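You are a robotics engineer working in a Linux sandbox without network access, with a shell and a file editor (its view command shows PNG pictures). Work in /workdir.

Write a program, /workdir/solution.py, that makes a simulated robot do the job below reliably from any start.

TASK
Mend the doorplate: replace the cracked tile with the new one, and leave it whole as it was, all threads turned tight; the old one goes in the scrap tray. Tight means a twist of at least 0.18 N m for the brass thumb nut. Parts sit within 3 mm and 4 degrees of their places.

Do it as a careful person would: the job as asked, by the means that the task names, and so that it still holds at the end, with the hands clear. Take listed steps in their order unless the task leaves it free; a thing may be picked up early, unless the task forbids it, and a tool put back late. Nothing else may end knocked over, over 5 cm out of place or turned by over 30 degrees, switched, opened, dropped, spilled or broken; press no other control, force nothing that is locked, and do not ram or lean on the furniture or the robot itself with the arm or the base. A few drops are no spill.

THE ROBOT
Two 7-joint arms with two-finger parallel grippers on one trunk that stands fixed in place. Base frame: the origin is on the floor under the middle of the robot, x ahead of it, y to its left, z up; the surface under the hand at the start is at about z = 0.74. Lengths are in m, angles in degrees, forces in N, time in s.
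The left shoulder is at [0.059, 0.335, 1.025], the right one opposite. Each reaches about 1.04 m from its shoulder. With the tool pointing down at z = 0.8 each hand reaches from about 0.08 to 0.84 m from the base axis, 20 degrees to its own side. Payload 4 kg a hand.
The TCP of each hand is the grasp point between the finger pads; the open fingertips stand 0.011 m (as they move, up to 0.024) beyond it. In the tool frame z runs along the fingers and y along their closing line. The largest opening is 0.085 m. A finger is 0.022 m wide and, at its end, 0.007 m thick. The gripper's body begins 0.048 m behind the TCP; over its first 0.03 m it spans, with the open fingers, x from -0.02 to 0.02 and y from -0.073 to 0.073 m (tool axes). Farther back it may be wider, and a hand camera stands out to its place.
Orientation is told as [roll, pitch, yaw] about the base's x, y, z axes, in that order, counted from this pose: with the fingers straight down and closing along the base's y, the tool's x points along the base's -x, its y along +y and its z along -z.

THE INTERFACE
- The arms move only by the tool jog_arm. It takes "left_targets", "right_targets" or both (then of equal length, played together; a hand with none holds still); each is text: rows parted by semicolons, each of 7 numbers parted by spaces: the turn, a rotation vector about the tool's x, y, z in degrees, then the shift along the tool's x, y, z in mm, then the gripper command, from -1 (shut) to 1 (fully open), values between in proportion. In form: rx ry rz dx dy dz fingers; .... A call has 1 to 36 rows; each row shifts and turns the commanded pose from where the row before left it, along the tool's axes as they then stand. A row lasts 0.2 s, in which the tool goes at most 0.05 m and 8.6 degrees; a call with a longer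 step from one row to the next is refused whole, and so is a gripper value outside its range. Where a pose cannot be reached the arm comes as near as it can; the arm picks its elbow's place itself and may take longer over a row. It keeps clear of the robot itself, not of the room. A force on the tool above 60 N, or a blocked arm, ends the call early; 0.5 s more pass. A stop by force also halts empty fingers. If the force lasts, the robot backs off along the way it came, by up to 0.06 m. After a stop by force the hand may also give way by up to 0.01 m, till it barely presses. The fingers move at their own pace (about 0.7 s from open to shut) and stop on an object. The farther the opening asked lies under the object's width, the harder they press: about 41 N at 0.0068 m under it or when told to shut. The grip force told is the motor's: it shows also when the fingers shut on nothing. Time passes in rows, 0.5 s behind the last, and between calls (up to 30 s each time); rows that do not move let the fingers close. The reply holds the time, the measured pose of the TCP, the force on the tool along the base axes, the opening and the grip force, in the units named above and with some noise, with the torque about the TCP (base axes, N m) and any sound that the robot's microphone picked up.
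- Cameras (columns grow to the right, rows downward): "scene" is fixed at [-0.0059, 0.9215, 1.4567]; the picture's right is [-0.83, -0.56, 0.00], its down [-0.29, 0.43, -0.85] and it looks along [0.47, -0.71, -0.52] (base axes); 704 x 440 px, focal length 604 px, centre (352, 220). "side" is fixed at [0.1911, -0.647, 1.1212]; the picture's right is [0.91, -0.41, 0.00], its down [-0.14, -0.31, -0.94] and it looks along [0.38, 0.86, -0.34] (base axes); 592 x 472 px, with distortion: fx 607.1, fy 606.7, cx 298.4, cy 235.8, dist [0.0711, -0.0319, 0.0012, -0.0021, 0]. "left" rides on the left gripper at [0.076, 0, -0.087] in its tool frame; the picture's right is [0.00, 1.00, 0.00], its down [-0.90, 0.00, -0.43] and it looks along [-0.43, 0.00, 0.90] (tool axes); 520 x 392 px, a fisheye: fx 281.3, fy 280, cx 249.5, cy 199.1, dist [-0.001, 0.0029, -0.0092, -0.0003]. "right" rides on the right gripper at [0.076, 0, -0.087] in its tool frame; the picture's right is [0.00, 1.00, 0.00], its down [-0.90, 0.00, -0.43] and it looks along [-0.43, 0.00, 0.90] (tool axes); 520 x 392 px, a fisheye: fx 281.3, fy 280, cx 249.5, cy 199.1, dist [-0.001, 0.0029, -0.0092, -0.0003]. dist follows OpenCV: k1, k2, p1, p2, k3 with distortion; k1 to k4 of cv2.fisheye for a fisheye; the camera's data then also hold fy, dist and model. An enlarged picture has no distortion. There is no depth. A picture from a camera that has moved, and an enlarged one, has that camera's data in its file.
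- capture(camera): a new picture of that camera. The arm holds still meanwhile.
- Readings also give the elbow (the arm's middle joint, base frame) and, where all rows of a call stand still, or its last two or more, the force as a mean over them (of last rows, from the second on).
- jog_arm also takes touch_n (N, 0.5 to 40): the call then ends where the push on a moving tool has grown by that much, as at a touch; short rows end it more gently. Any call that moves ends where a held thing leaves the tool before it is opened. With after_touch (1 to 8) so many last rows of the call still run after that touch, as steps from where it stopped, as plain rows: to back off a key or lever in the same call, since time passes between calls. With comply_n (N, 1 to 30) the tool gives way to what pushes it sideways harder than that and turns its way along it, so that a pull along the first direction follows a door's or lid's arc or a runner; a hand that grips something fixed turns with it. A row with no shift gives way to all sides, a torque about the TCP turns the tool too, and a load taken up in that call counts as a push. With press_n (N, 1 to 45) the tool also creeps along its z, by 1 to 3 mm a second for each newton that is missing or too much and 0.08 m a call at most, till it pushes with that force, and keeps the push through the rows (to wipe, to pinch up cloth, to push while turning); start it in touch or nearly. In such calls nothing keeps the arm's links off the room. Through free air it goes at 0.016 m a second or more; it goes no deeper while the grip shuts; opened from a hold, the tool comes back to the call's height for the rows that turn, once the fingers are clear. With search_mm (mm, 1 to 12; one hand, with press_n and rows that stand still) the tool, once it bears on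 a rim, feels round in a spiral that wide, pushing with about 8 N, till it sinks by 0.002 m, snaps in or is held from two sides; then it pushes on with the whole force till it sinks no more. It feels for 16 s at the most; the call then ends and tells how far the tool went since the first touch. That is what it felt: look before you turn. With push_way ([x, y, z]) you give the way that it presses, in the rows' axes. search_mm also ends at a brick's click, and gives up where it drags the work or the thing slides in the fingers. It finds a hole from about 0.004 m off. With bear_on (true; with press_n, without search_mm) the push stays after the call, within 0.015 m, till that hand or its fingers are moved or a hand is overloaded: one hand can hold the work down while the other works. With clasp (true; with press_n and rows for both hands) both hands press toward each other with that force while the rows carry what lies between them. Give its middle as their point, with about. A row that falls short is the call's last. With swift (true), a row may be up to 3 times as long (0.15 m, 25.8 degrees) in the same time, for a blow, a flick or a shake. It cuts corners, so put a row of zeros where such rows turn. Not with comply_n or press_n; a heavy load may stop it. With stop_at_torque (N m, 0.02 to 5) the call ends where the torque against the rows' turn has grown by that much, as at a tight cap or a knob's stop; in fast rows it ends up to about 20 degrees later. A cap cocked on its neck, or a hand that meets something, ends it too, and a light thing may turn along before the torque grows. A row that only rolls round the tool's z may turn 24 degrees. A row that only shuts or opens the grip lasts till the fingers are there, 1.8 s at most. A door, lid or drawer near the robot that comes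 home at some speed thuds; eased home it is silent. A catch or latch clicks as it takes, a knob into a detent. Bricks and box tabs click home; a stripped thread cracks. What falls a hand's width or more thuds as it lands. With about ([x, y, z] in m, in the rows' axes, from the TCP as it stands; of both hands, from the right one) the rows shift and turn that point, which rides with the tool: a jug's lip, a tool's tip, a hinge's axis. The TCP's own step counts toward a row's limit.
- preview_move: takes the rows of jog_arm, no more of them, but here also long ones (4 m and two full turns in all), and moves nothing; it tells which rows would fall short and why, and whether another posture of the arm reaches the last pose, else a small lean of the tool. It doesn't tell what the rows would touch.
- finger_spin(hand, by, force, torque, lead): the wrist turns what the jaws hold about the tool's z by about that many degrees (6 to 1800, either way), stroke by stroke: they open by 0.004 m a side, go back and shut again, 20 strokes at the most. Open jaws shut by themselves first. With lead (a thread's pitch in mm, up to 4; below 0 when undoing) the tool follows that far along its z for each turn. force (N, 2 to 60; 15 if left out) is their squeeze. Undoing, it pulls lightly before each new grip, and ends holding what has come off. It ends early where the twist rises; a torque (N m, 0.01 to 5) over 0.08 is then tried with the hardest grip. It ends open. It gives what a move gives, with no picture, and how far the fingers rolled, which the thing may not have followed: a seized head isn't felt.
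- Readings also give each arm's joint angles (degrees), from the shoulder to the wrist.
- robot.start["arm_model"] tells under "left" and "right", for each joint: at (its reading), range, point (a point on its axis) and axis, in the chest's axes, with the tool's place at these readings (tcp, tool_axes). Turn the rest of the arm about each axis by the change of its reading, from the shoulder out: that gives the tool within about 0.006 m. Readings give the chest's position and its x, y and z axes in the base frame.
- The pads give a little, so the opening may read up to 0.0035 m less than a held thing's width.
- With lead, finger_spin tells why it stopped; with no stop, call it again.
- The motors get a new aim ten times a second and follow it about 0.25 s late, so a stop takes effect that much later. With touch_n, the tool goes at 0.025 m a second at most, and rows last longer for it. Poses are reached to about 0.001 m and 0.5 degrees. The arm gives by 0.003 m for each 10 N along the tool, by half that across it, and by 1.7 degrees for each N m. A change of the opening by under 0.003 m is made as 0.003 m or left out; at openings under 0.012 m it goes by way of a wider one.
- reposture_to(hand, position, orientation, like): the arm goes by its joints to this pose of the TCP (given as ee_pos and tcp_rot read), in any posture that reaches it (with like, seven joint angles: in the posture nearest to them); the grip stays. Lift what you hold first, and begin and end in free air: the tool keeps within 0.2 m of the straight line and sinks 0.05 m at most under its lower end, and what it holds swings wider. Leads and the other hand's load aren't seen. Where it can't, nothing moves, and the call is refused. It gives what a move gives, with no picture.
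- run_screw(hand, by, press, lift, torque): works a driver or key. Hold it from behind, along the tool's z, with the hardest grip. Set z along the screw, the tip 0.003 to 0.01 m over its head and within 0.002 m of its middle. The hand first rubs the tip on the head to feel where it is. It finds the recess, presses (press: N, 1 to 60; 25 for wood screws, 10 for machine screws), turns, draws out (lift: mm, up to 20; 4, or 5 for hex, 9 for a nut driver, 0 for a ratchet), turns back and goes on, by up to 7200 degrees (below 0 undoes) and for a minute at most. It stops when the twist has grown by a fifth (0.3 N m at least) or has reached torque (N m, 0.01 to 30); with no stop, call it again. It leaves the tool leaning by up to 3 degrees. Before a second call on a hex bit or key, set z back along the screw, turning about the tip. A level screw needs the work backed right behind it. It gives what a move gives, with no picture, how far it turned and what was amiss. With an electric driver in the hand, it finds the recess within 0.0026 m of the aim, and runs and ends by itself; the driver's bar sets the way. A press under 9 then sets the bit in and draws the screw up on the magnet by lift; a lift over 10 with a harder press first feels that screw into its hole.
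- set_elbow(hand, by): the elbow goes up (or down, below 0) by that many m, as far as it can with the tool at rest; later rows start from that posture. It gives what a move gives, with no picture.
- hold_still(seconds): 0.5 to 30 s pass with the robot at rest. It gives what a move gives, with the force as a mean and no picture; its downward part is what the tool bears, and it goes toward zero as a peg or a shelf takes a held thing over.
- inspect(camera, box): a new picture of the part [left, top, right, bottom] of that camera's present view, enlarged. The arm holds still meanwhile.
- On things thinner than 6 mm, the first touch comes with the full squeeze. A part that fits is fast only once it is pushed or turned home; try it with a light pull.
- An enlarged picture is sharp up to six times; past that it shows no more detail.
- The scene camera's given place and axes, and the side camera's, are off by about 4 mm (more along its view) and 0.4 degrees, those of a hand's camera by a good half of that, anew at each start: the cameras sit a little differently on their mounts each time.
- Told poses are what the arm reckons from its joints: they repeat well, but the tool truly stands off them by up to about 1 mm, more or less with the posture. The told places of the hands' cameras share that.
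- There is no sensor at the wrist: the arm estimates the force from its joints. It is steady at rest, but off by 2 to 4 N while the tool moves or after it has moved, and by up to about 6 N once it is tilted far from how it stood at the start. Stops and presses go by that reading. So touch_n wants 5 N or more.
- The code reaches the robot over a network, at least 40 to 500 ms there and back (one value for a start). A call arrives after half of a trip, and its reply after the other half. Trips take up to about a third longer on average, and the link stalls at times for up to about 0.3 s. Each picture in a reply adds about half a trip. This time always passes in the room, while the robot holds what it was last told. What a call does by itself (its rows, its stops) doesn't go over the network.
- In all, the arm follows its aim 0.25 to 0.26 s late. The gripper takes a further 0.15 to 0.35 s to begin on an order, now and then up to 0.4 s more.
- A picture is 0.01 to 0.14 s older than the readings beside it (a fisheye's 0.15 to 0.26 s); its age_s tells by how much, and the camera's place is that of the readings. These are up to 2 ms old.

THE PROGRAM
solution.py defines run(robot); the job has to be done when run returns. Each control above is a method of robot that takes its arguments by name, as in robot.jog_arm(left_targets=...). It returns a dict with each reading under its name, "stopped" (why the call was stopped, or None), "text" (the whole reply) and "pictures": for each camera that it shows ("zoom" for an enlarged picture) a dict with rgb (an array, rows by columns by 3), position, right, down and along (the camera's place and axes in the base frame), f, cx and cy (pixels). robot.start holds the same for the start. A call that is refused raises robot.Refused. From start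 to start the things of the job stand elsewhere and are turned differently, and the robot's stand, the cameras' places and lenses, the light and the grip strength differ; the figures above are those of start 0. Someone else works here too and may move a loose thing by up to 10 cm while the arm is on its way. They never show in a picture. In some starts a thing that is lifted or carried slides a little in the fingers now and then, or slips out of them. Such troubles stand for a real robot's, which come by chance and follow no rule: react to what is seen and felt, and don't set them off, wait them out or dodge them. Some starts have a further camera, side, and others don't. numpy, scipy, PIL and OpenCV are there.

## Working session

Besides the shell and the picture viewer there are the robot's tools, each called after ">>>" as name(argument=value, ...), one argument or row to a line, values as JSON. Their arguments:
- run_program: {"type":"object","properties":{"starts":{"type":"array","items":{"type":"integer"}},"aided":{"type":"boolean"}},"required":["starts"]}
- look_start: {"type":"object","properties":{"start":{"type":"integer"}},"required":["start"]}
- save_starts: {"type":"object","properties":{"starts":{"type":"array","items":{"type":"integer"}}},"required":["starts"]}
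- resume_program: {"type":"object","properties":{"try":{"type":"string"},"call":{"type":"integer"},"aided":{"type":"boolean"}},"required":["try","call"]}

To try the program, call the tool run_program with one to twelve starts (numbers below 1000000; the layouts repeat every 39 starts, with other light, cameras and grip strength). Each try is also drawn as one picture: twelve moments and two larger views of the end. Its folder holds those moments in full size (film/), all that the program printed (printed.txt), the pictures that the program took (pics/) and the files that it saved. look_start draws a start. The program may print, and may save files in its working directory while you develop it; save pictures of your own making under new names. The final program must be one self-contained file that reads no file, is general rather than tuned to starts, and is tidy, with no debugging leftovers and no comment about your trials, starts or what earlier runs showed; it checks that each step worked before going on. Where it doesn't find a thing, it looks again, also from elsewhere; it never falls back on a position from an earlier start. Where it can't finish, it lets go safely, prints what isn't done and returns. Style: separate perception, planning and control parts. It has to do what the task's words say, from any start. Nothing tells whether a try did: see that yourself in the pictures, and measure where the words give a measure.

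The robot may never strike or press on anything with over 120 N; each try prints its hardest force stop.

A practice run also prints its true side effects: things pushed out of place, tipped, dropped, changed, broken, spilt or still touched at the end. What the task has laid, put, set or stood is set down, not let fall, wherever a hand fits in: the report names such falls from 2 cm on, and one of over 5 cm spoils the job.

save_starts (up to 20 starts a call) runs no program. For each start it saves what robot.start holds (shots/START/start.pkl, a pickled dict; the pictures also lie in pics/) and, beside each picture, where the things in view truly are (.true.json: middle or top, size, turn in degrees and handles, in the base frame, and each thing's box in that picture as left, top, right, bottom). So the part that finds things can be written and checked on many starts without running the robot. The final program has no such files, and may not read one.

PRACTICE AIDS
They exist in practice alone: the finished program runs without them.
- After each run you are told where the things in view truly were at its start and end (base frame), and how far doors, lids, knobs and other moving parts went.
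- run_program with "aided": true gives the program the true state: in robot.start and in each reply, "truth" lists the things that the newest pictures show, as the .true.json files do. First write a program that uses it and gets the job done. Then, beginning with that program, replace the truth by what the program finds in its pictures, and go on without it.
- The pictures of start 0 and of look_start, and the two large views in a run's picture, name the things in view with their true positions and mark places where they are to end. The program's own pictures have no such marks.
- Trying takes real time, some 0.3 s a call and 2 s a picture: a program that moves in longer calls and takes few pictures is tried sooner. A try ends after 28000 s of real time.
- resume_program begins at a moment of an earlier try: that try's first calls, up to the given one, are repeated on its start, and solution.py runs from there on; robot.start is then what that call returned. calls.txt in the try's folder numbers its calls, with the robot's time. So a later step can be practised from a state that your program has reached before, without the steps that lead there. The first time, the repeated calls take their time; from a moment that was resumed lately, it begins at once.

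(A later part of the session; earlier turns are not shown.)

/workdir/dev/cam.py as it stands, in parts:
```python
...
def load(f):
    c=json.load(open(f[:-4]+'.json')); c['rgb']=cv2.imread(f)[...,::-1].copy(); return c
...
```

View /workdir/pics/m.png

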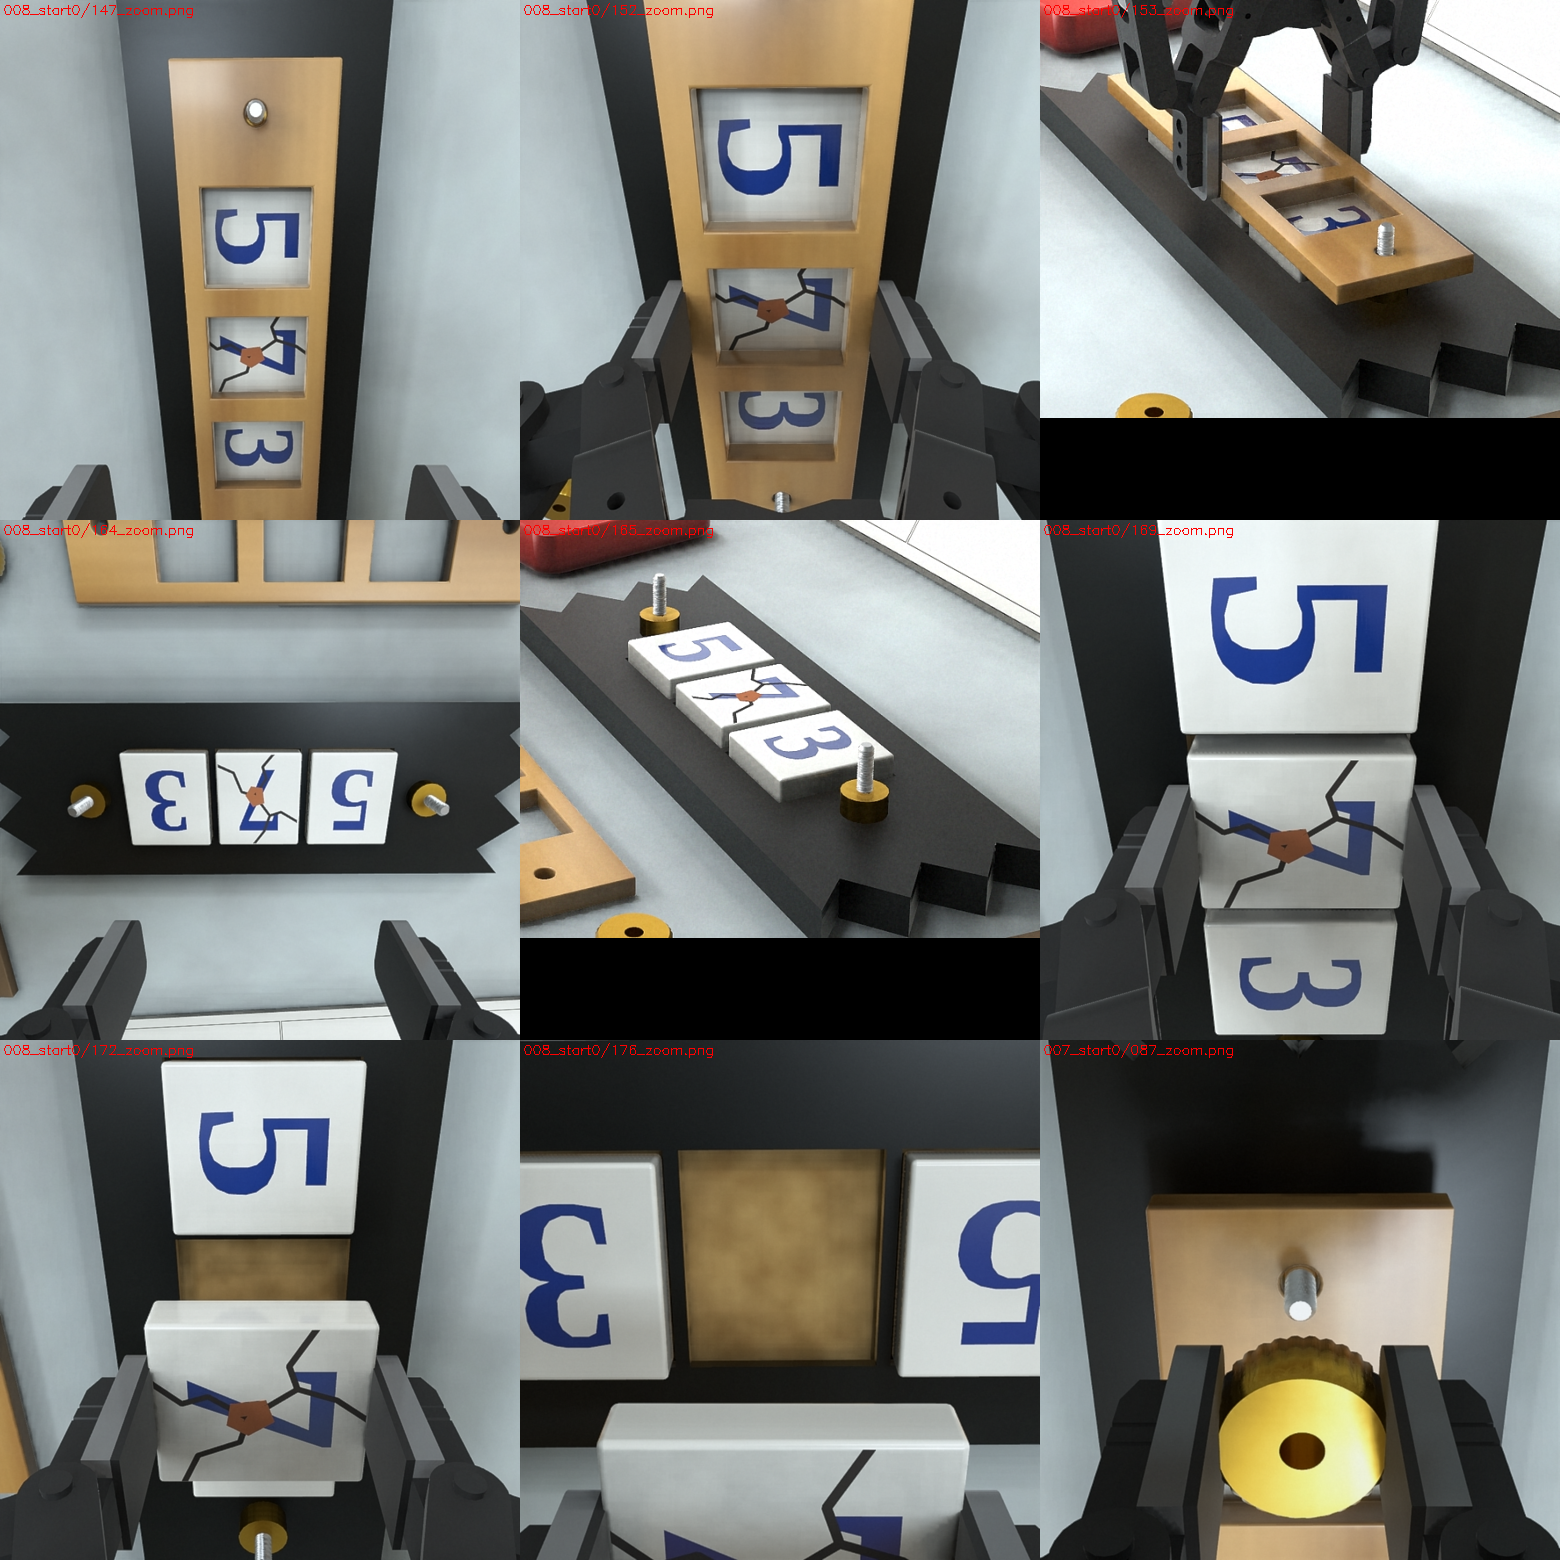

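```bash
mkdir -p /workdir/src && cd /workdir && cat > src/00_head.py <<'E'
"""Mend the doorplate: swap its cracked tile for the new one and screw it together again.

The file has five parts: geometry, the shapes of the parts, perception, planning and control,
followed by the job itself. Lengths are in metres and angles in degrees unless a name says
otherwise. A pose is a 4 x 4 matrix in the base frame.
"""
from dataclasses import dataclass

import cv2
import numpy as np
from scipy import fft, ndimage
from scipy.spatial.transform import Rotation

MM = 0.001


class Trouble(Exception):
    """A step cannot be finished."""


class Slipped(Trouble):
    """The part is not in the fingers."""


# ======================================================================================
# Geometry
# ======================================================================================

def pose_at(position=(0, 0, 0), yaw=0.0, tilt=(0, 0)):
    """The pose that is turned by `yaw` about z, then tilted by a level rotation vector."""
    pose = np.eye(4)
    turn = Rotation.from_rotvec([*tilt, 0], degrees=True) * Rotation.from_euler('z', yaw, degrees=True)
    pose[:3, :3] = turn.as_matrix()
    pose[:3, 3] = position
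    return pose


def tilt_of(pose):
    axis = np.array([-pose[1, 2], pose[0, 2]])
    size = np.linalg.norm(axis)
    return axis / max(size, 1e-9) * np.degrees(np.arctan2(size, pose[2, 2]))


def yaw_of(pose):
    level = pose_at(tilt=-tilt_of(pose)) @ pose
    return bearing(level[:2, 0])


def bearing(vector):
    return np.degrees(np.arctan2(vector[1], vector[0]))


def heading(angle):
    return np.array([np.cos(np.radians(angle)), np.sin(np.radians(angle))])


def nearest(angle, to, period=360):
    """The angle plus the whole number of periods that brings it nearest to `to`."""
    return angle + period * round((to - angle) / period)


def moved(pose, shift, turn=(0, 0, 0)):
    """The pose shifted along the base axes and turned about its own origin."""
    result = pose.copy()
    result[:3, :3] = Rotation.from_rotvec(turn, degrees=True).as_matrix() @ pose[:3, :3]
    result[:3, 3] += shift
    return result


def raised(pose, height):
    return moved(pose, (0, 0, height))


def transform(pose, points):
    return np.asarray(points) @ pose[:3, :3].T + pose[:3, 3]


def gap(a, b):
    """The level distance between two poses."""
    return np.linalg.norm(a[:2, 3] - b[:2, 3])


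def box(xs, ys, zs):
    return np.array([(x, y, z) for x in xs for y in ys for z in zs])


E
cat > src/10_parts.py <<'E'
# ======================================================================================
# The parts. Each has its origin under its middle, x along the plate and y up the digits.
# ======================================================================================

BRIGHT = np.array([1, 1, 1]) / 3        # weights of red, green and blue that make a part
WARM = np.array([1, 0, -1]) / 1.5       # stand out from what lies around it
RED = np.array([1, -1, 0]) / 1.5

TABLE_Z = 0.74
BACK_TOP = 16 * MM
POCKET_FLOOR = 12 * MM
POCKET_PITCH = 49 * MM
FRAME_SEAT = 25 * MM
NUT_SEAT = 33 * MM
STUD_TOP = 44 * MM
STUD_X = 91 * MM
THREAD_PITCH = 1 * MM
THREAD_TURNS = 6
TRAY_FLOOR = 4 * MM


@dataclass
class Outline:
    """The upright wall of a polygon: points along it, and normals that point out of the material."""
    points: np.ndarray
    normals: np.ndarray
    bottom: float
    top: float
    colour: np.ndarray      # None where the edge may be of either contrast


@dataclass
class Part:
    name: str
    size: tuple             # length, width, height
    outlines: list
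    symmetry: int           # the turn that leaves its look unchanged; 0 for a round part

    def hull(self, pose, margin=0.0):
        x, y, z = np.array(self.size) / 2 + margin
        return transform(pose, box((-x, x), (-y, y), (-margin, 2 * z - margin)))


def outline(corners_mm, bottom_mm, top_mm, colour, step_mm=2.0, hole=False):
    """Samples a polygon whose corners run anticlockwise."""
    corners = np.array(corners_mm, float)
    points, normals = [], []
    for start, end in zip(corners, np.roll(corners, -1, axis=0)):
        length = np.linalg.norm(end - start)
        count = max(1, round(length / step_mm))
        for share in (np.arange(count) + 0.5) / count:
            points.append(start + share * (end - start))
            normals.append(np.array([end[1] - start[1], start[0] - end[0]]) / length)
    return Outline(np.array(points) * MM, np.array(normals) * (-1 if hole else 1),
                   bottom_mm * MM, top_mm * MM, colour)


def rectangle(length, width, x=0.0):
    return [(x + length / 2 * a, width / 2 * b) for a, b in ((1, -1), (1, 1), (-1, 1), (-1, -1))]


def circle(diameter, x=0.0, sides=48):
    return [(x, 0) + diameter / 2 * heading(360 * k / sides) for k in range(sides)]


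def frame_outlines(seat_mm):
    windows = [outline(rectangle(38, 42, x), seat_mm, seat_mm + 8, WARM, 3, hole=True) for x in (-49, 0, 49)]
    return [outline(rectangle(214, 58), seat_mm, seat_mm + 8, WARM, 3)] + windows


ZIGZAG = [(146, -48), (131, -32), (150, -16), (132, 0), (150, 16), (131, 32), (146, 48)]
SEVEN = [(-6.0, -16.0), (-1.0, -16.0), (10.5, 14.0), (10.5, 16.0), (-10.5, 16.0), (-10.5, 9.0), (-9.0, 9.0),
         (-8.0, 12.0), (6.0, 12.0)]

BACK_OUTLINE = outline(ZIGZAG + [(-x, -y) for x, y in ZIGZAG], 0, 16, -BRIGHT, 3)
BACK = Part('doorplate', (0.3, 0.096, 0.044), [BACK_OUTLINE], 180)
FRAMED_PLATE = Part('doorplate', BACK.size, [BACK_OUTLINE] + frame_outlines(25), 180)
FRAME = Part('tile frame', (0.214, 0.058, 0.008), frame_outlines(0), 180)
DIGIT = Part('digit', (0.044, 0.05, 0.013), [outline(SEVEN, 13, 13, -WARM, 1)], 360)
TILE = Part('tile', DIGIT.size, DIGIT.outlines + [outline(rectangle(44, 50), 0.5, 12.5, BRIGHT)], 360)
NUT = Part('thumb nut', (0.026, 0.026, 0.015), [outline(circle(25), 3, 15, WARM)], 0)


E
cat > src/20_perception.py <<'E'
# ======================================================================================
# Perception
# ======================================================================================

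class View:
    """A picture with its camera. `hidden` lists convex solids that stand in front of the scene."""

    def __init__(self, picture, mount=np.eye(4), hidden=()):
        self.picture = picture
        self.told = np.eye(4)
        self.told[:3] = np.column_stack([picture[key] for key in ('right', 'down', 'along', 'position')])
        self.mount = mount
        self.rgb = picture['rgb'].astype(np.float32)
        self.clear = np.zeros(self.rgb.shape[:2], np.uint8)
        self.clear[3:-3, 3:-3] = 1
        self.hide(hidden)

    @property
    def eye(self):
        return (self.told @ self.mount)[:3, 3]

    def hide(self, solids):
        for solid in solids:
            between = (solid[:, None] + np.linspace(0, 1, 5)[:, None, None, None] * (solid - solid[:, None]))
            pixels = self.project(between.reshape(-1, 3))
            cv2.fillConvexPoly(self.clear, cv2.convexHull(pixels.astype(np.int32)), 0)

    def project(self, points, mount=None):
        """Pixel coordinates of points; those that the lens cannot see land far outside the picture."""
        camera = self.told @ (self.mount if mount is None else mount)
        x, y, z = np.moveaxis((points - camera[:3, 3]) @ camera[:3, :3], -1, 0)
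        lens, dist = self.picture.get('model'), self.picture.get('dist')
        if lens == 'fisheye':
            radius = np.maximum(np.hypot(x, y), 1e-9)
            angle = np.arctan2(radius, z)
            scale = angle * np.polyval([*dist[::-1], 1], np.minimum(angle, 1.2) ** 2) / radius
            a, b = x * scale, y * scale
        else:
            a, b = x / np.maximum(z, 0.01), y / np.maximum(z, 0.01)
            if lens is not None:
                k1, k2, p1, p2, k3 = dist
                square = np.minimum(a * a + b * b, 0.8)
                scale = np.polyval([k3, k2, k1, 1], square)
                a, b = (a * scale + 2 * p1 * a * b + p2 * (square + 2 * a * a),
                        b * scale + 2 * p2 * a * b + p1 * (square + 2 * b * b))
        f = self.picture['f']
        pixels = np.stack([f * a + self.picture['cx'], self.picture.get('fy', f) * b + self.picture['cy']], -1)
        return np.clip(pixels, -20000, 20000)

    def sample(self, image, pixels):
        return cv2.remap(image, np.atleast_3d(pixels).astype(np.float32), None, cv2.INTER_LINEAR,
                         borderMode=cv2.BORDER_REPLICATE)

    def sees(self, pixels):
        return self.sample(self.clear, pixels) > 0

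    def pixel_size(self, point):
        return np.linalg.norm(point - self.eye) / self.picture['f']

    def from_above(self, grid, z):
        """The picture laid out on a level grid at height z, and the cells that it shows."""
        blur = 0.4 * grid.cell / self.pixel_size(np.array([*grid.centre, z]))
        pixels = self.project(np.dstack([grid.xy, np.full(grid.xy.shape[:2], z)]))
        return self.sample(cv2.GaussianBlur(self.rgb, (0, 0), max(blur, 0.3)), pixels), self.sees(pixels)


class Grid:
    """Square cells over a level area; the first index runs along x, the second along y."""

    def __init__(self, centre, reach, cell):
        self.centre, self.cell = np.array(centre[:2]), cell
        self.count = fft.next_fast_len(int(2 * reach / cell) + 1)
        steps = (np.arange(self.count) - self.count // 2) * cell
        self.xy = self.centre + np.stack(np.meshgrid(steps, steps, indexing='ij'), -1)

    def index(self, points):
        cells = np.round((np.asarray(points)[..., :2] - self.centre) / self.cell).astype(int) + self.count // 2
        return tuple(np.moveaxis(np.clip(cells, 0, self.count - 1), -1, 0))


def silhouette_field(view, grid, z, wall):
    """Edge directions, as complex numbers that point into the material, where such a wall would show them.

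    A wall that faces the camera ends at its foot, any other at its top.
    """
    to_eye = (view.eye[:2] - grid.xy) @ np.array([1, 1j])
    field = np.zeros(to_eye.shape, np.complex64)
    for height, side in ((wall.top, 1), (wall.bottom, -1)):
        image, seen = view.from_above(grid, z + height)
        dx, dy = np.gradient(cv2.GaussianBlur(image @ wall.colour, (0, 0), 1.0))
        slope = (dx + 1j * dy) * ndimage.binary_erosion(seen, iterations=2)
        field += slope / (np.abs(slope) + 3.0) * (side * (slope * to_eye.conj()).real > 0)
    return field


def match(view, part, centre, reach, count=3):
    """Rough level poses of the part within `reach` of `centre`, by its edges; the likeliest first."""
    length = max(part.size)
    grid = Grid(centre, reach + length / 2, np.clip(length / 35, 1 * MM, 2.5 * MM))
    walls = [wall for wall in part.outlines if wall.colour is not None]
    groups = {}
    for wall in walls:
        groups.setdefault((wall.bottom, wall.top, *wall.colour), []).append(wall)
    spectra = [fft.fft2(silhouette_field(view, grid, centre[2], group[0])) for group in groups.values()]
    best = np.full((grid.count, grid.count), -1.0, np.float32)
    best_yaw = np.zeros_like(best)
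    for yaw in np.arange(0, max(part.symmetry, 1), np.degrees(5 * grid.cell / length)):
        turn = np.exp(1j * np.radians(yaw))
        total = 0
        for group, spectrum in zip(groups.values(), spectra):
            points = np.vstack([wall.points for wall in group]) @ np.array([1, 1j]) * turn / grid.cell
            inward = -np.vstack([wall.normals for wall in group]) @ np.array([1, 1j]) * turn
            template = np.zeros(best.shape, np.complex64)
            np.add.at(template, (np.round(points.real).astype(int), np.round(points.imag).astype(int)), inward)
            total = total + spectrum * fft.fft2(template).conj()
        score = fft.ifft2(total).real / sum(len(wall.points) for wall in walls)
        best_yaw[score > best] = yaw
        best = np.maximum(best, score)
    best[np.linalg.norm(grid.xy - grid.centre, axis=-1) > reach] = -1
    found = []
    for _ in range(count):
        peak = np.unravel_index(np.argmax(best), best.shape)
        found.append((best[peak], pose_at([*grid.xy[peak], centre[2]], best_yaw[peak])))
        best[np.linalg.norm(grid.xy - grid.xy[peak], axis=-1) < min(part.size[:2]) / 2] = -1
    return found


@dataclass
class Edges:
    """Points of a part, paired with the edges that a view shows near them."""
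    points: np.ndarray      # in the part's frame
    pixels: np.ndarray      # where the edge is seen
    across: np.ndarray      # the edge's normal in the picture
    weight: np.ndarray      # 0 where no edge is seen, 1 at a strong one
    scale: float            # metres per pixel

    def misfit(self, view, pose, mount):
        return np.sum((view.project(transform(pose, self.points), mount) - self.pixels) * self.across, 1) * self.scale


def find_edges(view, part, pose, reach):
    """Looks up to `reach` to both sides of the part's silhouette for an edge of the right contrast."""
    eye = transform(np.linalg.inv(pose), view.eye)
    points, normals, colours = [], [], []
    for wall in part.outlines:
        facing = np.sum((eye[:2] - wall.points) * wall.normals, 1) > 0
        points.append(np.column_stack([wall.points, np.where(facing, wall.bottom, wall.top)]))
        normals.append(wall.normals)
        colours.append(np.tile(np.zeros(3) if wall.colour is None else wall.colour, (len(facing), 1)))
    points, normals, colours = np.vstack(points), np.vstack(normals), np.vstack(colours)
    pixels = view.project(transform(pose, points))
    tangents = np.column_stack([-normals[:, 1], normals[:, 0], np.zeros(len(points))])
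    along = view.project(transform(pose, points + 0.1 * MM * tangents)) - pixels
    along /= np.linalg.norm(along, axis=1, keepdims=True) + 1e-9
    across = np.column_stack([-along[:, 1], along[:, 0]])

    scale = view.pixel_size(pose[:3, 3])
    span = max(reach / scale, 1.5)
    offsets = np.arange(-np.ceil(span) - 4, np.ceil(span) + 4.1, 0.5)
    lines = pixels[:, None] + offsets[:, None] * across[:, None]
    profile = np.mean([view.sample(view.rgb, lines + k * along[:, None]) for k in (-1.5, -0.5, 0.5, 1.5)], axis=0)
    drop = -2 * ndimage.gaussian_filter1d(profile, 2.0, axis=1, order=1)
    strength = np.where(colours.any(1)[:, None], np.einsum('nkc,nc->nk', drop, colours),
                        np.linalg.norm(drop, axis=2) / np.sqrt(3))
    left, middle, right = strength[:, :-2], strength[:, 1:-1], strength[:, 2:]
    offsets = offsets[1:-1]
    peaks = (middle >= left) & (middle > right) & (np.abs(offsets) <= span) & view.sees(lines)[:, 1:-1]
    merit = np.where(peaks, middle * (1 - 0.6 * (offsets / span) ** 2), 0)
    at = np.arange(len(points)), np.argmax(merit, 1)
    refined = offsets[at[1]] + 0.25 * (right - left)[at] / np.maximum((2 * middle - left - right)[at], 1e-6)
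    weight = np.clip((merit[at] - 1.0) / 4.0, 0, 1)
    shown = view.sees(pixels[:, None])[:, 0]
    refined = np.where(weight > 0, refined, 0)
    return Edges(points[shown], (pixels + refined[:, None] * across)[shown], across[shown], weight[shown], scale)


@dataclass
class Fit:
    pose: np.ndarray
    support: float          # the share of the edges in view that the pictures confirm
    in_view: float          # the share of the edges that are in view
    mount: np.ndarray


LYING = (10 * MM, 10 * MM, 1 * MM, 0.2, 0.2, 10)    # how far x, y, z, the tilts and the yaw may be off
LOOSE = (10 * MM, 10 * MM, 10 * MM, 15, 15, 15)
MOUNT_PLAY = (3 * MM, 3 * MM, 3 * MM, 0.3, 0.3, 0.3)


def fit(views, part, guess, play=LYING, reach=4 * MM, calibrate=False):
    """Refines a pose till the part's edges lie on those in the views.

    With `calibrate`, the way that the camera sits on its mount is refined as well.
    """
    spread = np.array([*play, *(MOUNT_PLAY if calibrate else ())])

    def unpack(state):
        change = state * spread
        mount = moved(views[0].mount, change[6:9], change[9:]) if calibrate else None
        return moved(guess, change[:3], change[3:6]), mount

    def misfit(state):
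        return np.concatenate([edges.misfit(view, *unpack(state)) for view, edges in zip(views, pairs)])

    state = np.zeros(len(spread))
    for search in reach * np.array([1, 0.7, 0.45, 0.3, 0.2, 0.2]):
        pose, mount = unpack(state)
        pairs = [find_edges(view.mounted(mount), part, pose, max(search, 0.6 * MM)) for view in views]
        strength = np.concatenate([edges.weight for edges in pairs])
        noise = np.concatenate([np.full(len(edges.weight), np.hypot(0.1 * MM, 0.3 * edges.scale)) for edges in pairs])
        for _ in range(4):
            residual = misfit(state)
            slopes = np.column_stack([misfit(state + 1e-3 * unit) - residual for unit in np.eye(len(state))]) / 1e-3
            weight = strength / (1 + (residual / np.maximum(search / 4, noise)) ** 2) ** 2 / noise ** 2 / 8
            state = state - np.linalg.solve(slopes.T @ (slopes * weight[:, None]) + np.eye(len(state)),
                                            slopes.T @ (weight * residual) + state)
    confirmed = strength * (np.abs(misfit(state)) < 3 * noise)
    total = len(views) * sum(len(wall.points) for wall in part.outlines)
    pose, mount = unpack(state)
    return Fit(pose, confirmed.sum() / max(len(confirmed), 1), len(confirmed) / total, mount)


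E
python3 - <<'E'
import re
p='/workdir/src/20_perception.py'; s=open(p).read()
s=s.replace('''    def hide(self, solids):''','''    def mounted(self, mount):
        """The same picture, with another idea of how the camera sits."""
        other = copy.copy(self)
        other.mount = self.mount if mount is None else mount
        return other

    def hide(self, solids):''')
open(p,'w').write(s)
p='/workdir/src/00_head.py'; s=open(p).read()
s=s.replace('from dataclasses','import copy\nfrom dataclasses'); open(p,'w').write(s)
E
cat > build.sh <<'E'
#!/bin/bash
cd /workdir; cat src/[0-9]*.py > dev/sol.py
E
chmod +x build.sh; ./build.sh
cat > dev/t1.py <<'E'
import sys,time; sys.path.insert(0,'dev')
from sol import *
import pickle
np.set_printoptions(precision=2,suppress=True,linewidth=170)
def show(view,part,pose,k=2):
    im=cv2.resize(view.picture['rgb'],None,fx=k,fy=k,interpolation=cv2.INTER_CUBIC)
    e=find_edges(view,part,pose,0.8*MM); r=e.misfit(view,pose,None)
    for p,w,rr in zip(view.project(transform(pose,e.points)),e.weight,r):
        cv2.circle(im,tuple(np.round(((p+.5)*k-.5)*16).astype(int)),20,(0,255,0) if w>.5 and abs(rr)<.4*MM else (255,0,255),-1,cv2.LINE_AA,4)
    return im
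def desc(p): return '%s yaw %.2f tilt %s'%(p[:3,3]*1000,yaw_of(p),tilt_of(p))
if __name__=='__main__':
  for s in (0,2,3,9,13,21):
    d=pickle.load(open(f'runs/014_start{s}/data.pkl','rb')); b=d['truth']['doorplate back']; V=[View(l['pic']) for l in d['log'] if l['tag']=='plate']
    print('start',s,b['centre'],b['yaw'])
    for v in V:
        t=time.time(); m=match(v,FRAMED_PLATE,[*b['centre'][:2],.74],0.12); t1=time.time()
        f=fit([v],FRAMED_PLATE,m[0][1],play=(.01,.01,.005,1,1,10))
        print('  ',np.array([x[0] for x in m]),desc(f.pose),'%.2f %.2f'%(f.support,f.in_view),'%.2f %.2f s'%(t1-t,time.time()-t1))
    f=fit(V,FRAMED_PLATE,pose_at([*f.pose[:2,3],.74],yaw_of(f.pose)),play=(.01,.01,.0001,.01,.01,10),calibrate=True,reach=8*MM)
    print('  cal',desc(f.pose),'%.2f'%f.support,f.mount[:3,3]*1000,Rotation.from_matrix(f.mount[:3,:3]).as_rotvec(degrees=True))
    for v in V:
        g=fit([v.mounted(f.mount)],FRAMED_PLATE,f.pose,play=(.01,.01,.005,1,1,10)); print('     ',(g.pose[:3,3]-f.pose[:3,3])*1000,'%.2f'%(yaw_of(g.pose)-yaw_of(f.pose)),tilt_of(g.pose),'%.2f'%g.support)
E
python3 dev/t1.py
```

```text
start 0 [0.53, 0.012, 0.762] -91.0
   [0.67 0.36 0.34] [528.15  12.1  741.11] yaw 88.86 tilt [-0.14  0.02] 0.85 1.00 0.13 0.04 s
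   [0.8  0.52 0.49] [529.41  12.81 740.77] yaw 88.92 tilt [0.13 0.15] 0.84 1.00 0.12 0.04 s
   [0.59 0.33 0.27] [529.96  12.05 740.81] yaw 88.88 tilt [ 0.29 -0.31] 0.71 1.00 0.11 0.04 s
   [0.75 0.48 0.45] [529.24  11.48 741.12] yaw 88.91 tilt [-0.03 -0.25] 0.84 1.00 0.11 0.03 s
  cal [529.21  12.22 740.  ] yaw 88.89 tilt [ 0. -0.] 0.81 [-0.79  0.36  1.31] [-0.01  0.17  0.08]
      [-0.13 -0.25  0.1 ] -0.02 [0.05 0.01] 0.85
      [ 0.13 -0.35 -0.25] 0.03 [ 0.11 -0.02] 0.84
      [-0.18 -0.06 -0.19] -0.01 [ 0.11 -0.3 ] 0.70
      [0.08 0.2  0.11] 0.02 [-0.01 -0.07] 0.84
start 2 [0.441, -0.076, 0.762] -70.0
   [0.65 0.37 0.36] [439.76 -75.57 736.15] yaw 109.65 tilt [-0.11  0.35] 0.84 1.00 0.10 0.03 s
   [0.78 0.49 0.47] [441.23 -76.42 735.52] yaw 109.70 tilt [0.25 0.34] 0.82 1.00 0.11 0.04 s
   [0.64 0.37 0.35] [440.37 -77.24 736.54] yaw 109.68 tilt [ 0.25 -0.77] 0.74 1.00 0.11 0.03 s
   [0.77 0.48 0.45] [439.22 -76.38 736.13] yaw 109.66 tilt [-0.28 -0.25] 0.81 1.00 0.11 0.04 s
  cal [440.1  -76.47 740.  ] yaw 109.65 tilt [ 0. -0.] 0.83 [-0.88  0.44 -3.66] [-0.3  -0.01  0.01]
      [-0.1  -0.    0.03] -0.01 [-0.02  0.07] 0.84
      [ 0.26 -0.28 -0.59] 0.04 [-0.02  0.25] 0.82
      [0.04 0.14 0.43] 0.01 [ 0.18 -0.51] 0.74
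      [-0.02  0.43  0.  ] -0.00 [-0.01 -0.14] 0.81
start 3 [0.382, -0.074, 0.762] -93.0
   [0.63 0.38 0.37] [383.15 -72.82 741.02] yaw 87.05 tilt [-0.01  0.07] 0.84 1.00 0.10 0.03 s
   [0.73 0.51 0.48] [383.14 -75.25 741.22] yaw 87.11 tilt [ 0.16 -0.13] 0.78 1.00 0.10 0.03 s
   [0.59 0.36 0.31] [380.77 -74.97 741.26] yaw 87.15 tilt [-0.14 -0.16] 0.69 1.00 0.10 0.03 s
   [0.7  0.47 0.44] [380.81 -72.37 741.18] yaw 87.10 tilt [-0.12  0.08] 0.81 1.00 0.10 0.03 s
  cal [381.95 -73.85 740.  ] yaw 87.09 tilt [-0.  0.] 0.78 [-0.92 -1.93  0.54] [-0.1  -0.07 -0.02]
      [-0.01 -0.11 -0.16] -0.05 [-0.08 -0.02] 0.84
      [ 0.03 -0.2   0.05] 0.01 [ 0.07 -0.06] 0.78
      [0.03 0.19 0.09] 0.13 [-0.22 -0.1 ] 0.69
      [ 0.03  0.31 -0.  ] 0.00 [-0.03  0.  ] 0.81
start 9 [0.384, -0.018, 0.762] -87.0
   [0.65 0.39 0.35] [383.68 -18.29 740.92] yaw 93.18 tilt [-0.11  0.07] 0.84 1.00 0.10 0.03 s
   [0.77 0.54 0.48] [382.88 -18.7  740.42] yaw 93.28 tilt [ 0.2  -0.04] 0.83 1.00 0.10 0.03 s
   [0.62 0.37 0.31] [383.09 -17.46 740.99] yaw 93.26 tilt [-0.1  -0.46] 0.80 1.00 0.10 0.03 s
   [0.77 0.51 0.46] [383.88 -17.49 740.37] yaw 93.20 tilt [-0.15 -0.42] 0.84 1.00 0.10 0.03 s
  cal [383.33 -18.08 740.  ] yaw 93.24 tilt [-0. -0.] 0.83 [ 0.52 -1.16  0.39] [-0.13 -0.   -0.02]
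      [-0.09  0.28  0.24] -0.05 [-0.11 -0.06] 0.84
      [ 0.04 -0.23 -0.26] 0.06 [ 0.07 -0.04] 0.83
      [0.2  0.14 0.32] 0.04 [-0.09 -0.33] 0.80
      [ 0.07  0.2  -0.31] -0.03 [-0.03 -0.42] 0.84
start 13 [0.519, -0.077, 0.762] -113.0
   [0.69 0.38 0.38] [516.41 -78.23 740.47] yaw 66.88 tilt [-0.42 -0.17] 0.78 1.00 0.10 0.03 s
   [0.79 0.52 0.5 ] [518.53 -75.57 739.98] yaw 67.06 tilt [-0.04 -0.03] 0.76 1.00 0.09 0.03 s
   [0.59 0.32 0.28] [522.03 -77.39 740.79] yaw 66.95 tilt [ 0.07 -0.32] 0.66 1.00 0.10 0.03 s
   [0.8  0.51 0.49] [519.81 -80.08 740.21] yaw 67.03 tilt [-0.13 -0.12] 0.81 1.00 0.10 0.03 s
  cal [519.09 -77.85 740.  ] yaw 67.05 tilt [-0. -0.] 0.77 [1.28 2.04 1.26] [0.04 0.04 0.  ]
      [-0.06  0.11  0.15] -0.15 [-0.37 -0.15] 0.78
      [-0.08 -0.33 -0.34] 0.03 [-0.01 -0.07] 0.76
      [0.32 0.   0.46] -0.09 [ 0.02 -0.34] 0.66
      [ 0.22  0.38 -0.09] -0.00 [-0.18 -0.11] 0.81
start 21 [0.398, -0.084, 0.762] -81.0
   [0.66 0.38 0.35] [399.3  -84.23 739.73] yaw 98.24 tilt [0.16 0.16] 0.82 1.00 0.10 0.03 s
   [0.76 0.52 0.49] [397.03 -85.32 738.92] yaw 98.32 tilt [0.16 0.14] 0.81 1.00 0.10 0.03 s
   [0.64 0.38 0.35] [396.72 -82.23 739.99] yaw 98.40 tilt [-0.04 -0.52] 0.82 1.00 0.10 0.03 s
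   [0.73 0.47 0.44] [398.47 -81.96 739.47] yaw 98.33 tilt [0.   0.19] 0.86 1.00 0.10 0.03 s
  cal [397.84 -83.43 740.  ] yaw 98.34 tilt [0. 0.] 0.83 [ 1.56 -1.33 -1.09] [-0.08 -0.13 -0.1 ]
      [-0.05  0.02  0.25] -0.06 [0.02 0.06] 0.82
      [-0.04 -0.41 -0.56] 0.02 [0.06 0.26] 0.81
      [0.39 0.38 0.5 ] 0.10 [ 0.1  -0.42] 0.82
      [-0.13 -0.02 -0.02] 0.03 [0.1  0.08] 0.86
```

```bash
cd /workdir && cat > dev/t2.py <<'E'
from t1 import *
import sol
def backproject(view,pose,pix,z):
    p=view.picture; d=np.column_stack([(pix[:,0]-p['cx'])/p['f'],(pix[:,1]-p['cy'])/p['f'],np.ones(len(pix))])
    C=np.linalg.inv(pose)@view.told@view.mount; d=d@C[:3,:3].T; return C[:3,3]+d*((z-C[2,3])/d[:,2])[:,None]
def calibrated(s):
    d=pickle.load(open(f'runs/014_start{s}/data.pkl','rb')); b=d['truth']['doorplate back']; V=[View(l['pic']) for l in d['log'] if l['tag']=='plate']
    f=fit(V,FRAMED_PLATE,pose_at([*b['centre'][:2],.74],b['yaw']),play=(.01,.01,.0001,.01,.01,10),calibrate=True,reach=8*MM)
    return d,[v.mounted(f.mount) for v in V],f
def collect(pairs,wall,reach=2*MM):
    out=[]
    for v,pose in pairs:
        e=find_edges(v,Part('',(1,1,1),[wall],0),pose,reach); q=backproject(v,pose,e.pixels,e.points[:,2]); k=e.weight>.9
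        out.append(np.column_stack([e.points[k],q[k,:2]])*1000)
    return np.vstack(out)
def segments(D,corners,wall):
    C=np.array(corners,float)
    for a,b in zip(C,np.roll(C,-1,0)):
        L=np.linalg.norm(b-a); t=(b-a)/L; n=np.array([t[1],-t[0]]); u=(D[:,:2]-a)@t; k=(abs((D[:,:2]-a)@n)<.01)&(u>1)&(u<L-1); txt=''
        for z in (wall.top*1000,wall.bottom*1000):
            kk=k&(abs(D[:,2]-z)<.01)
            if kk.sum()>8:
                off=(D[kk,3:]-a)@n; g=abs(off-np.median(off))<.8; c=np.polyfit(u[kk][g],off[g],1); txt+='  z%.0f: n%4d a %5.2f b %5.2f sd %.2f'%(z,kk.sum(),c[1],c[1]+c[0]*L,np.std(off[g]-np.polyval(c,u[kk][g])))
        print(a,b,txt)
if __name__=='__main__':
    pairs=[]
    for s in (0,2,3,9,13,21):
        d,V,f=calibrated(s)
        for v in V: pairs.append((v,fit([v],FRAMED_PLATE,f.pose,play=(.01,.01,.001,.1,.1,10),reach=2*MM).pose))
    segments(collect(pairs,BACK_OUTLINE),ZIGZAG+[(-x,-y) for x,y in ZIGZAG],BACK_OUTLINE)
    W=FRAMED_PLATE.outlines
    segments(collect(pairs,W[1]),rectangle(214,58),W[1])
    for w,x in zip(W[2:],(-49,0,49)): segments(collect(pairs,w),rectangle(38,42,x),w)
E
python3 dev/t2.py
```

```text
[146. -48.] [131. -32.]   z16: n 137 a -0.76 b -1.65 sd 0.22
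[131. -32.] [150. -16.]   z16: n 176 a -1.24 b -0.09 sd 0.18
[150. -16.] [132.   0.]   z16: n 140 a -0.05 b -0.26 sd 0.20
[132.   0.] [150.  16.]   z16: n 155 a -0.50 b -0.34 sd 0.19
[150.  16.] [131.  32.]   z16: n 168 a -0.23 b -0.00 sd 0.16
[131.  32.] [146.  48.]   z16: n 138 a -0.20 b  0.77 sd 0.17
[146.  48.] [-146.   48.]   z16: n1746 a -0.01 b  0.01 sd 0.09  z0: n 327 a  0.11 b  0.01 sd 0.10
[-146.   48.] [-131.   32.]   z16: n 155 a -0.90 b -1.75 sd 0.20
[-131.   32.] [-150.   16.]   z16: n 186 a -1.26 b -0.06 sd 0.22
[-150.   16.] [-132.    0.]   z16: n 170 a -0.13 b -0.56 sd 0.21
[-132.    0.] [-150.  -16.]   z16: n 167 a -0.49 b -0.29 sd 0.23
[-150.  -16.] [-131.  -32.]   z16: n 179 a -0.27 b -0.18 sd 0.19
[-131.  -32.] [-146.  -48.]   z16: n 157 a -0.23 b  0.92 sd 0.18
[-146.  -48.] [146. -48.]   z16: n1682 a -0.02 b -0.05 sd 0.09  z0: n 508 a  0.04 b -0.04 sd 0.14
[107. -29.] [107.  29.]   z33: n 299 a  0.13 b  0.11 sd 0.22
[107.  29.] [-107.   29.]   z33: n1277 a  0.03 b  0.10 sd 0.10  z25: n 389 a -0.04 b -0.25 sd 0.19
[-107.   29.] [-107.  -29.]   z33: n 320 a  0.14 b  0.21 sd 0.32
[-107.  -29.] [107. -29.]   z33: n1278 a  0.16 b  0.31 sd 0.16  z25: n 419 a -0.12 b -0.07 sd 0.18
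[-30. -21.] [-30.  21.]   z33: n 234 a -0.25 b -0.24 sd 0.24  z25: n  84 a  0.55 b  0.47 sd 0.26
[-30.  21.] [-68.  21.]   z33: n  75 a  0.23 b  0.08 sd 0.15  z25: n 186 a  0.67 b  0.53 sd 0.16
[-68.  21.] [-68. -21.]   z33: n  84 a -0.14 b -0.16 sd 0.13
[-68. -21.] [-30. -21.]   z33: n  77 a -0.11 b  0.04 sd 0.09  z25: n 163 a  0.68 b  0.70 sd 0.15
[ 19. -21.] [19. 21.]   z33: n  78 a -0.25 b -0.07 sd 0.19  z25: n 211 a  0.10 b  0.10 sd 0.20
[19. 21.] [-19.  21.]   z33: n  73 a  0.22 b  0.05 sd 0.17  z25: n 178 a  0.56 b  0.58 sd 0.24
[-19.  21.] [-19. -21.]   z33: n  84 a  0.07 b  0.06 sd 0.10  z25: n 177 a  0.27 b  0.25 sd 0.19
[-19. -21.] [ 19. -21.]   z33: n  78 a  0.08 b  0.22 sd 0.07  z25: n 151 a  0.65 b  0.89 sd 0.25
[ 68. -21.] [68. 21.]   z33: n  84 a -0.23 b -0.18 sd 0.20  z25: n 116 a  0.36 b  0.05 sd 0.19
[68. 21.] [30. 21.]   z33: n  73 a  0.24 b  0.15 sd 0.20  z25: n 178 a  0.56 b  0.52 sd 0.26
[30. 21.] [ 30. -21.]   z33: n 251 a -0.17 b -0.27 sd 0.24  z25: n  73 a  0.99 b  0.71 sd 0.24
[ 30. -21.] [ 68. -21.]   z33: n  76 a  0.10 b  0.24 sd 0.08  z25: n 149 a  0.82 b  0.99 sd 0.22
```

```bash
cd /workdir && sed -i 's/^ZIGZAG = .*/ZIGZAG = [(144.9, -48), (128.9, -32), (149.9, -16), (131.3, 0), (149.6, 16), (130.8, 32), (147.2, 48)]/' src/10_parts.py && ./build.sh && cat > dev/t3.py <<'E'
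from t2 import *
from meas1 import grid
def rect(v,pose,z,h,res):
    A,B=np.meshgrid(np.arange(-h,h,res),np.arange(h,-h,-res)); return v.sample(v.rgb,v.project(transform(pose,np.dstack([A,B,A*0+z])))).astype('u1')
if __name__=='__main__':
  ims=[]
  for s in (0,2,3,9,13,21):
    d,V,f=calibrated(s); t=d['truth']['new tile']; T=[View(l['pic'],f.mount) for l in d['log'] if l['tag']=='tile']
    print(s,t['centre'],t['yaw'],t['tilt'])
    m=match(T[0],TILE,[*t['centre'][:2],.748],.04); print(np.array([x[0] for x in m]),desc(m[0][1]))
    best=max((fit(T,TILE,moved(m[0][1],(0,0,0),(a,b,0)),LOOSE) for a,b in ((0,0),(12,0),(-12,0),(0,12),(0,-12))),key=lambda f:f.support)
    print('  ',desc(best.pose),best.support)
    ims.append(grid(rect(T[0],best.pose,.013,.026,.0001),-.026,.026,.0001,.005))
  cv2.imwrite('pics/m.png',np.vstack([np.hstack(ims[:3]),np.hstack(ims[3:])])[...,::-1])
E
python3 dev/t3.py
```

```text
0 [0.483, -0.213, 0.752] -20.0 13
[0.76 0.22 0.17] [ 480.14 -211.57  748.  ] yaw -24.41 tilt [-0.  0.]
   [ 483.95 -212.2   746.37] yaw -20.06 tilt [ -1.57 -14.16] 0.6504754129662057
2 [0.5, -0.349, 0.754] -153.0 0
[0.78 0.27 0.17] [ 500. -349.  748.] yaw -155.37 tilt [-0.  0.]
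   [ 498.81 -349.1   749.2 ] yaw -153.89 tilt [0.6  4.04] 0.6325578106633215
3 [0.519, -0.264, 0.753] -25.0 14
[0.8  0.24 0.19] [ 517.57 -262.57  748.  ] yaw -24.41 tilt [-0.  0.]
   [ 518.72 -264.76  746.95] yaw -25.52 tilt [-13.96   0.15] 0.5923163163180597
9 [0.569, -0.301, 0.754] -50.0 0
[0.83 0.28 0.19] [ 569. -301.  748.] yaw -48.97 tilt [-0.  0.]
   [ 568.94 -300.82  747.45] yaw -49.80 tilt [-1.33 -1.21] 0.5970421334979321
13 [0.489, -0.31, 0.754] -3.0 0
[0.8  0.26 0.2 ] [ 489. -310.  748.] yaw 0.00 tilt [-0.  0.]
   [ 488.38 -309.97  748.54] yaw -2.98 tilt [-0.71 -2.46] 0.5732140005104018
21 [0.478, -0.349, 0.754] 33.0 15
[0.73 0.25 0.16] [ 476.57 -347.57  748.  ] yaw 32.74 tilt [-0.  0.]
   [ 479.12 -348.2   748.2 ] yaw 31.41 tilt [ -3.62 -16.09] 0.6356938315218729
```

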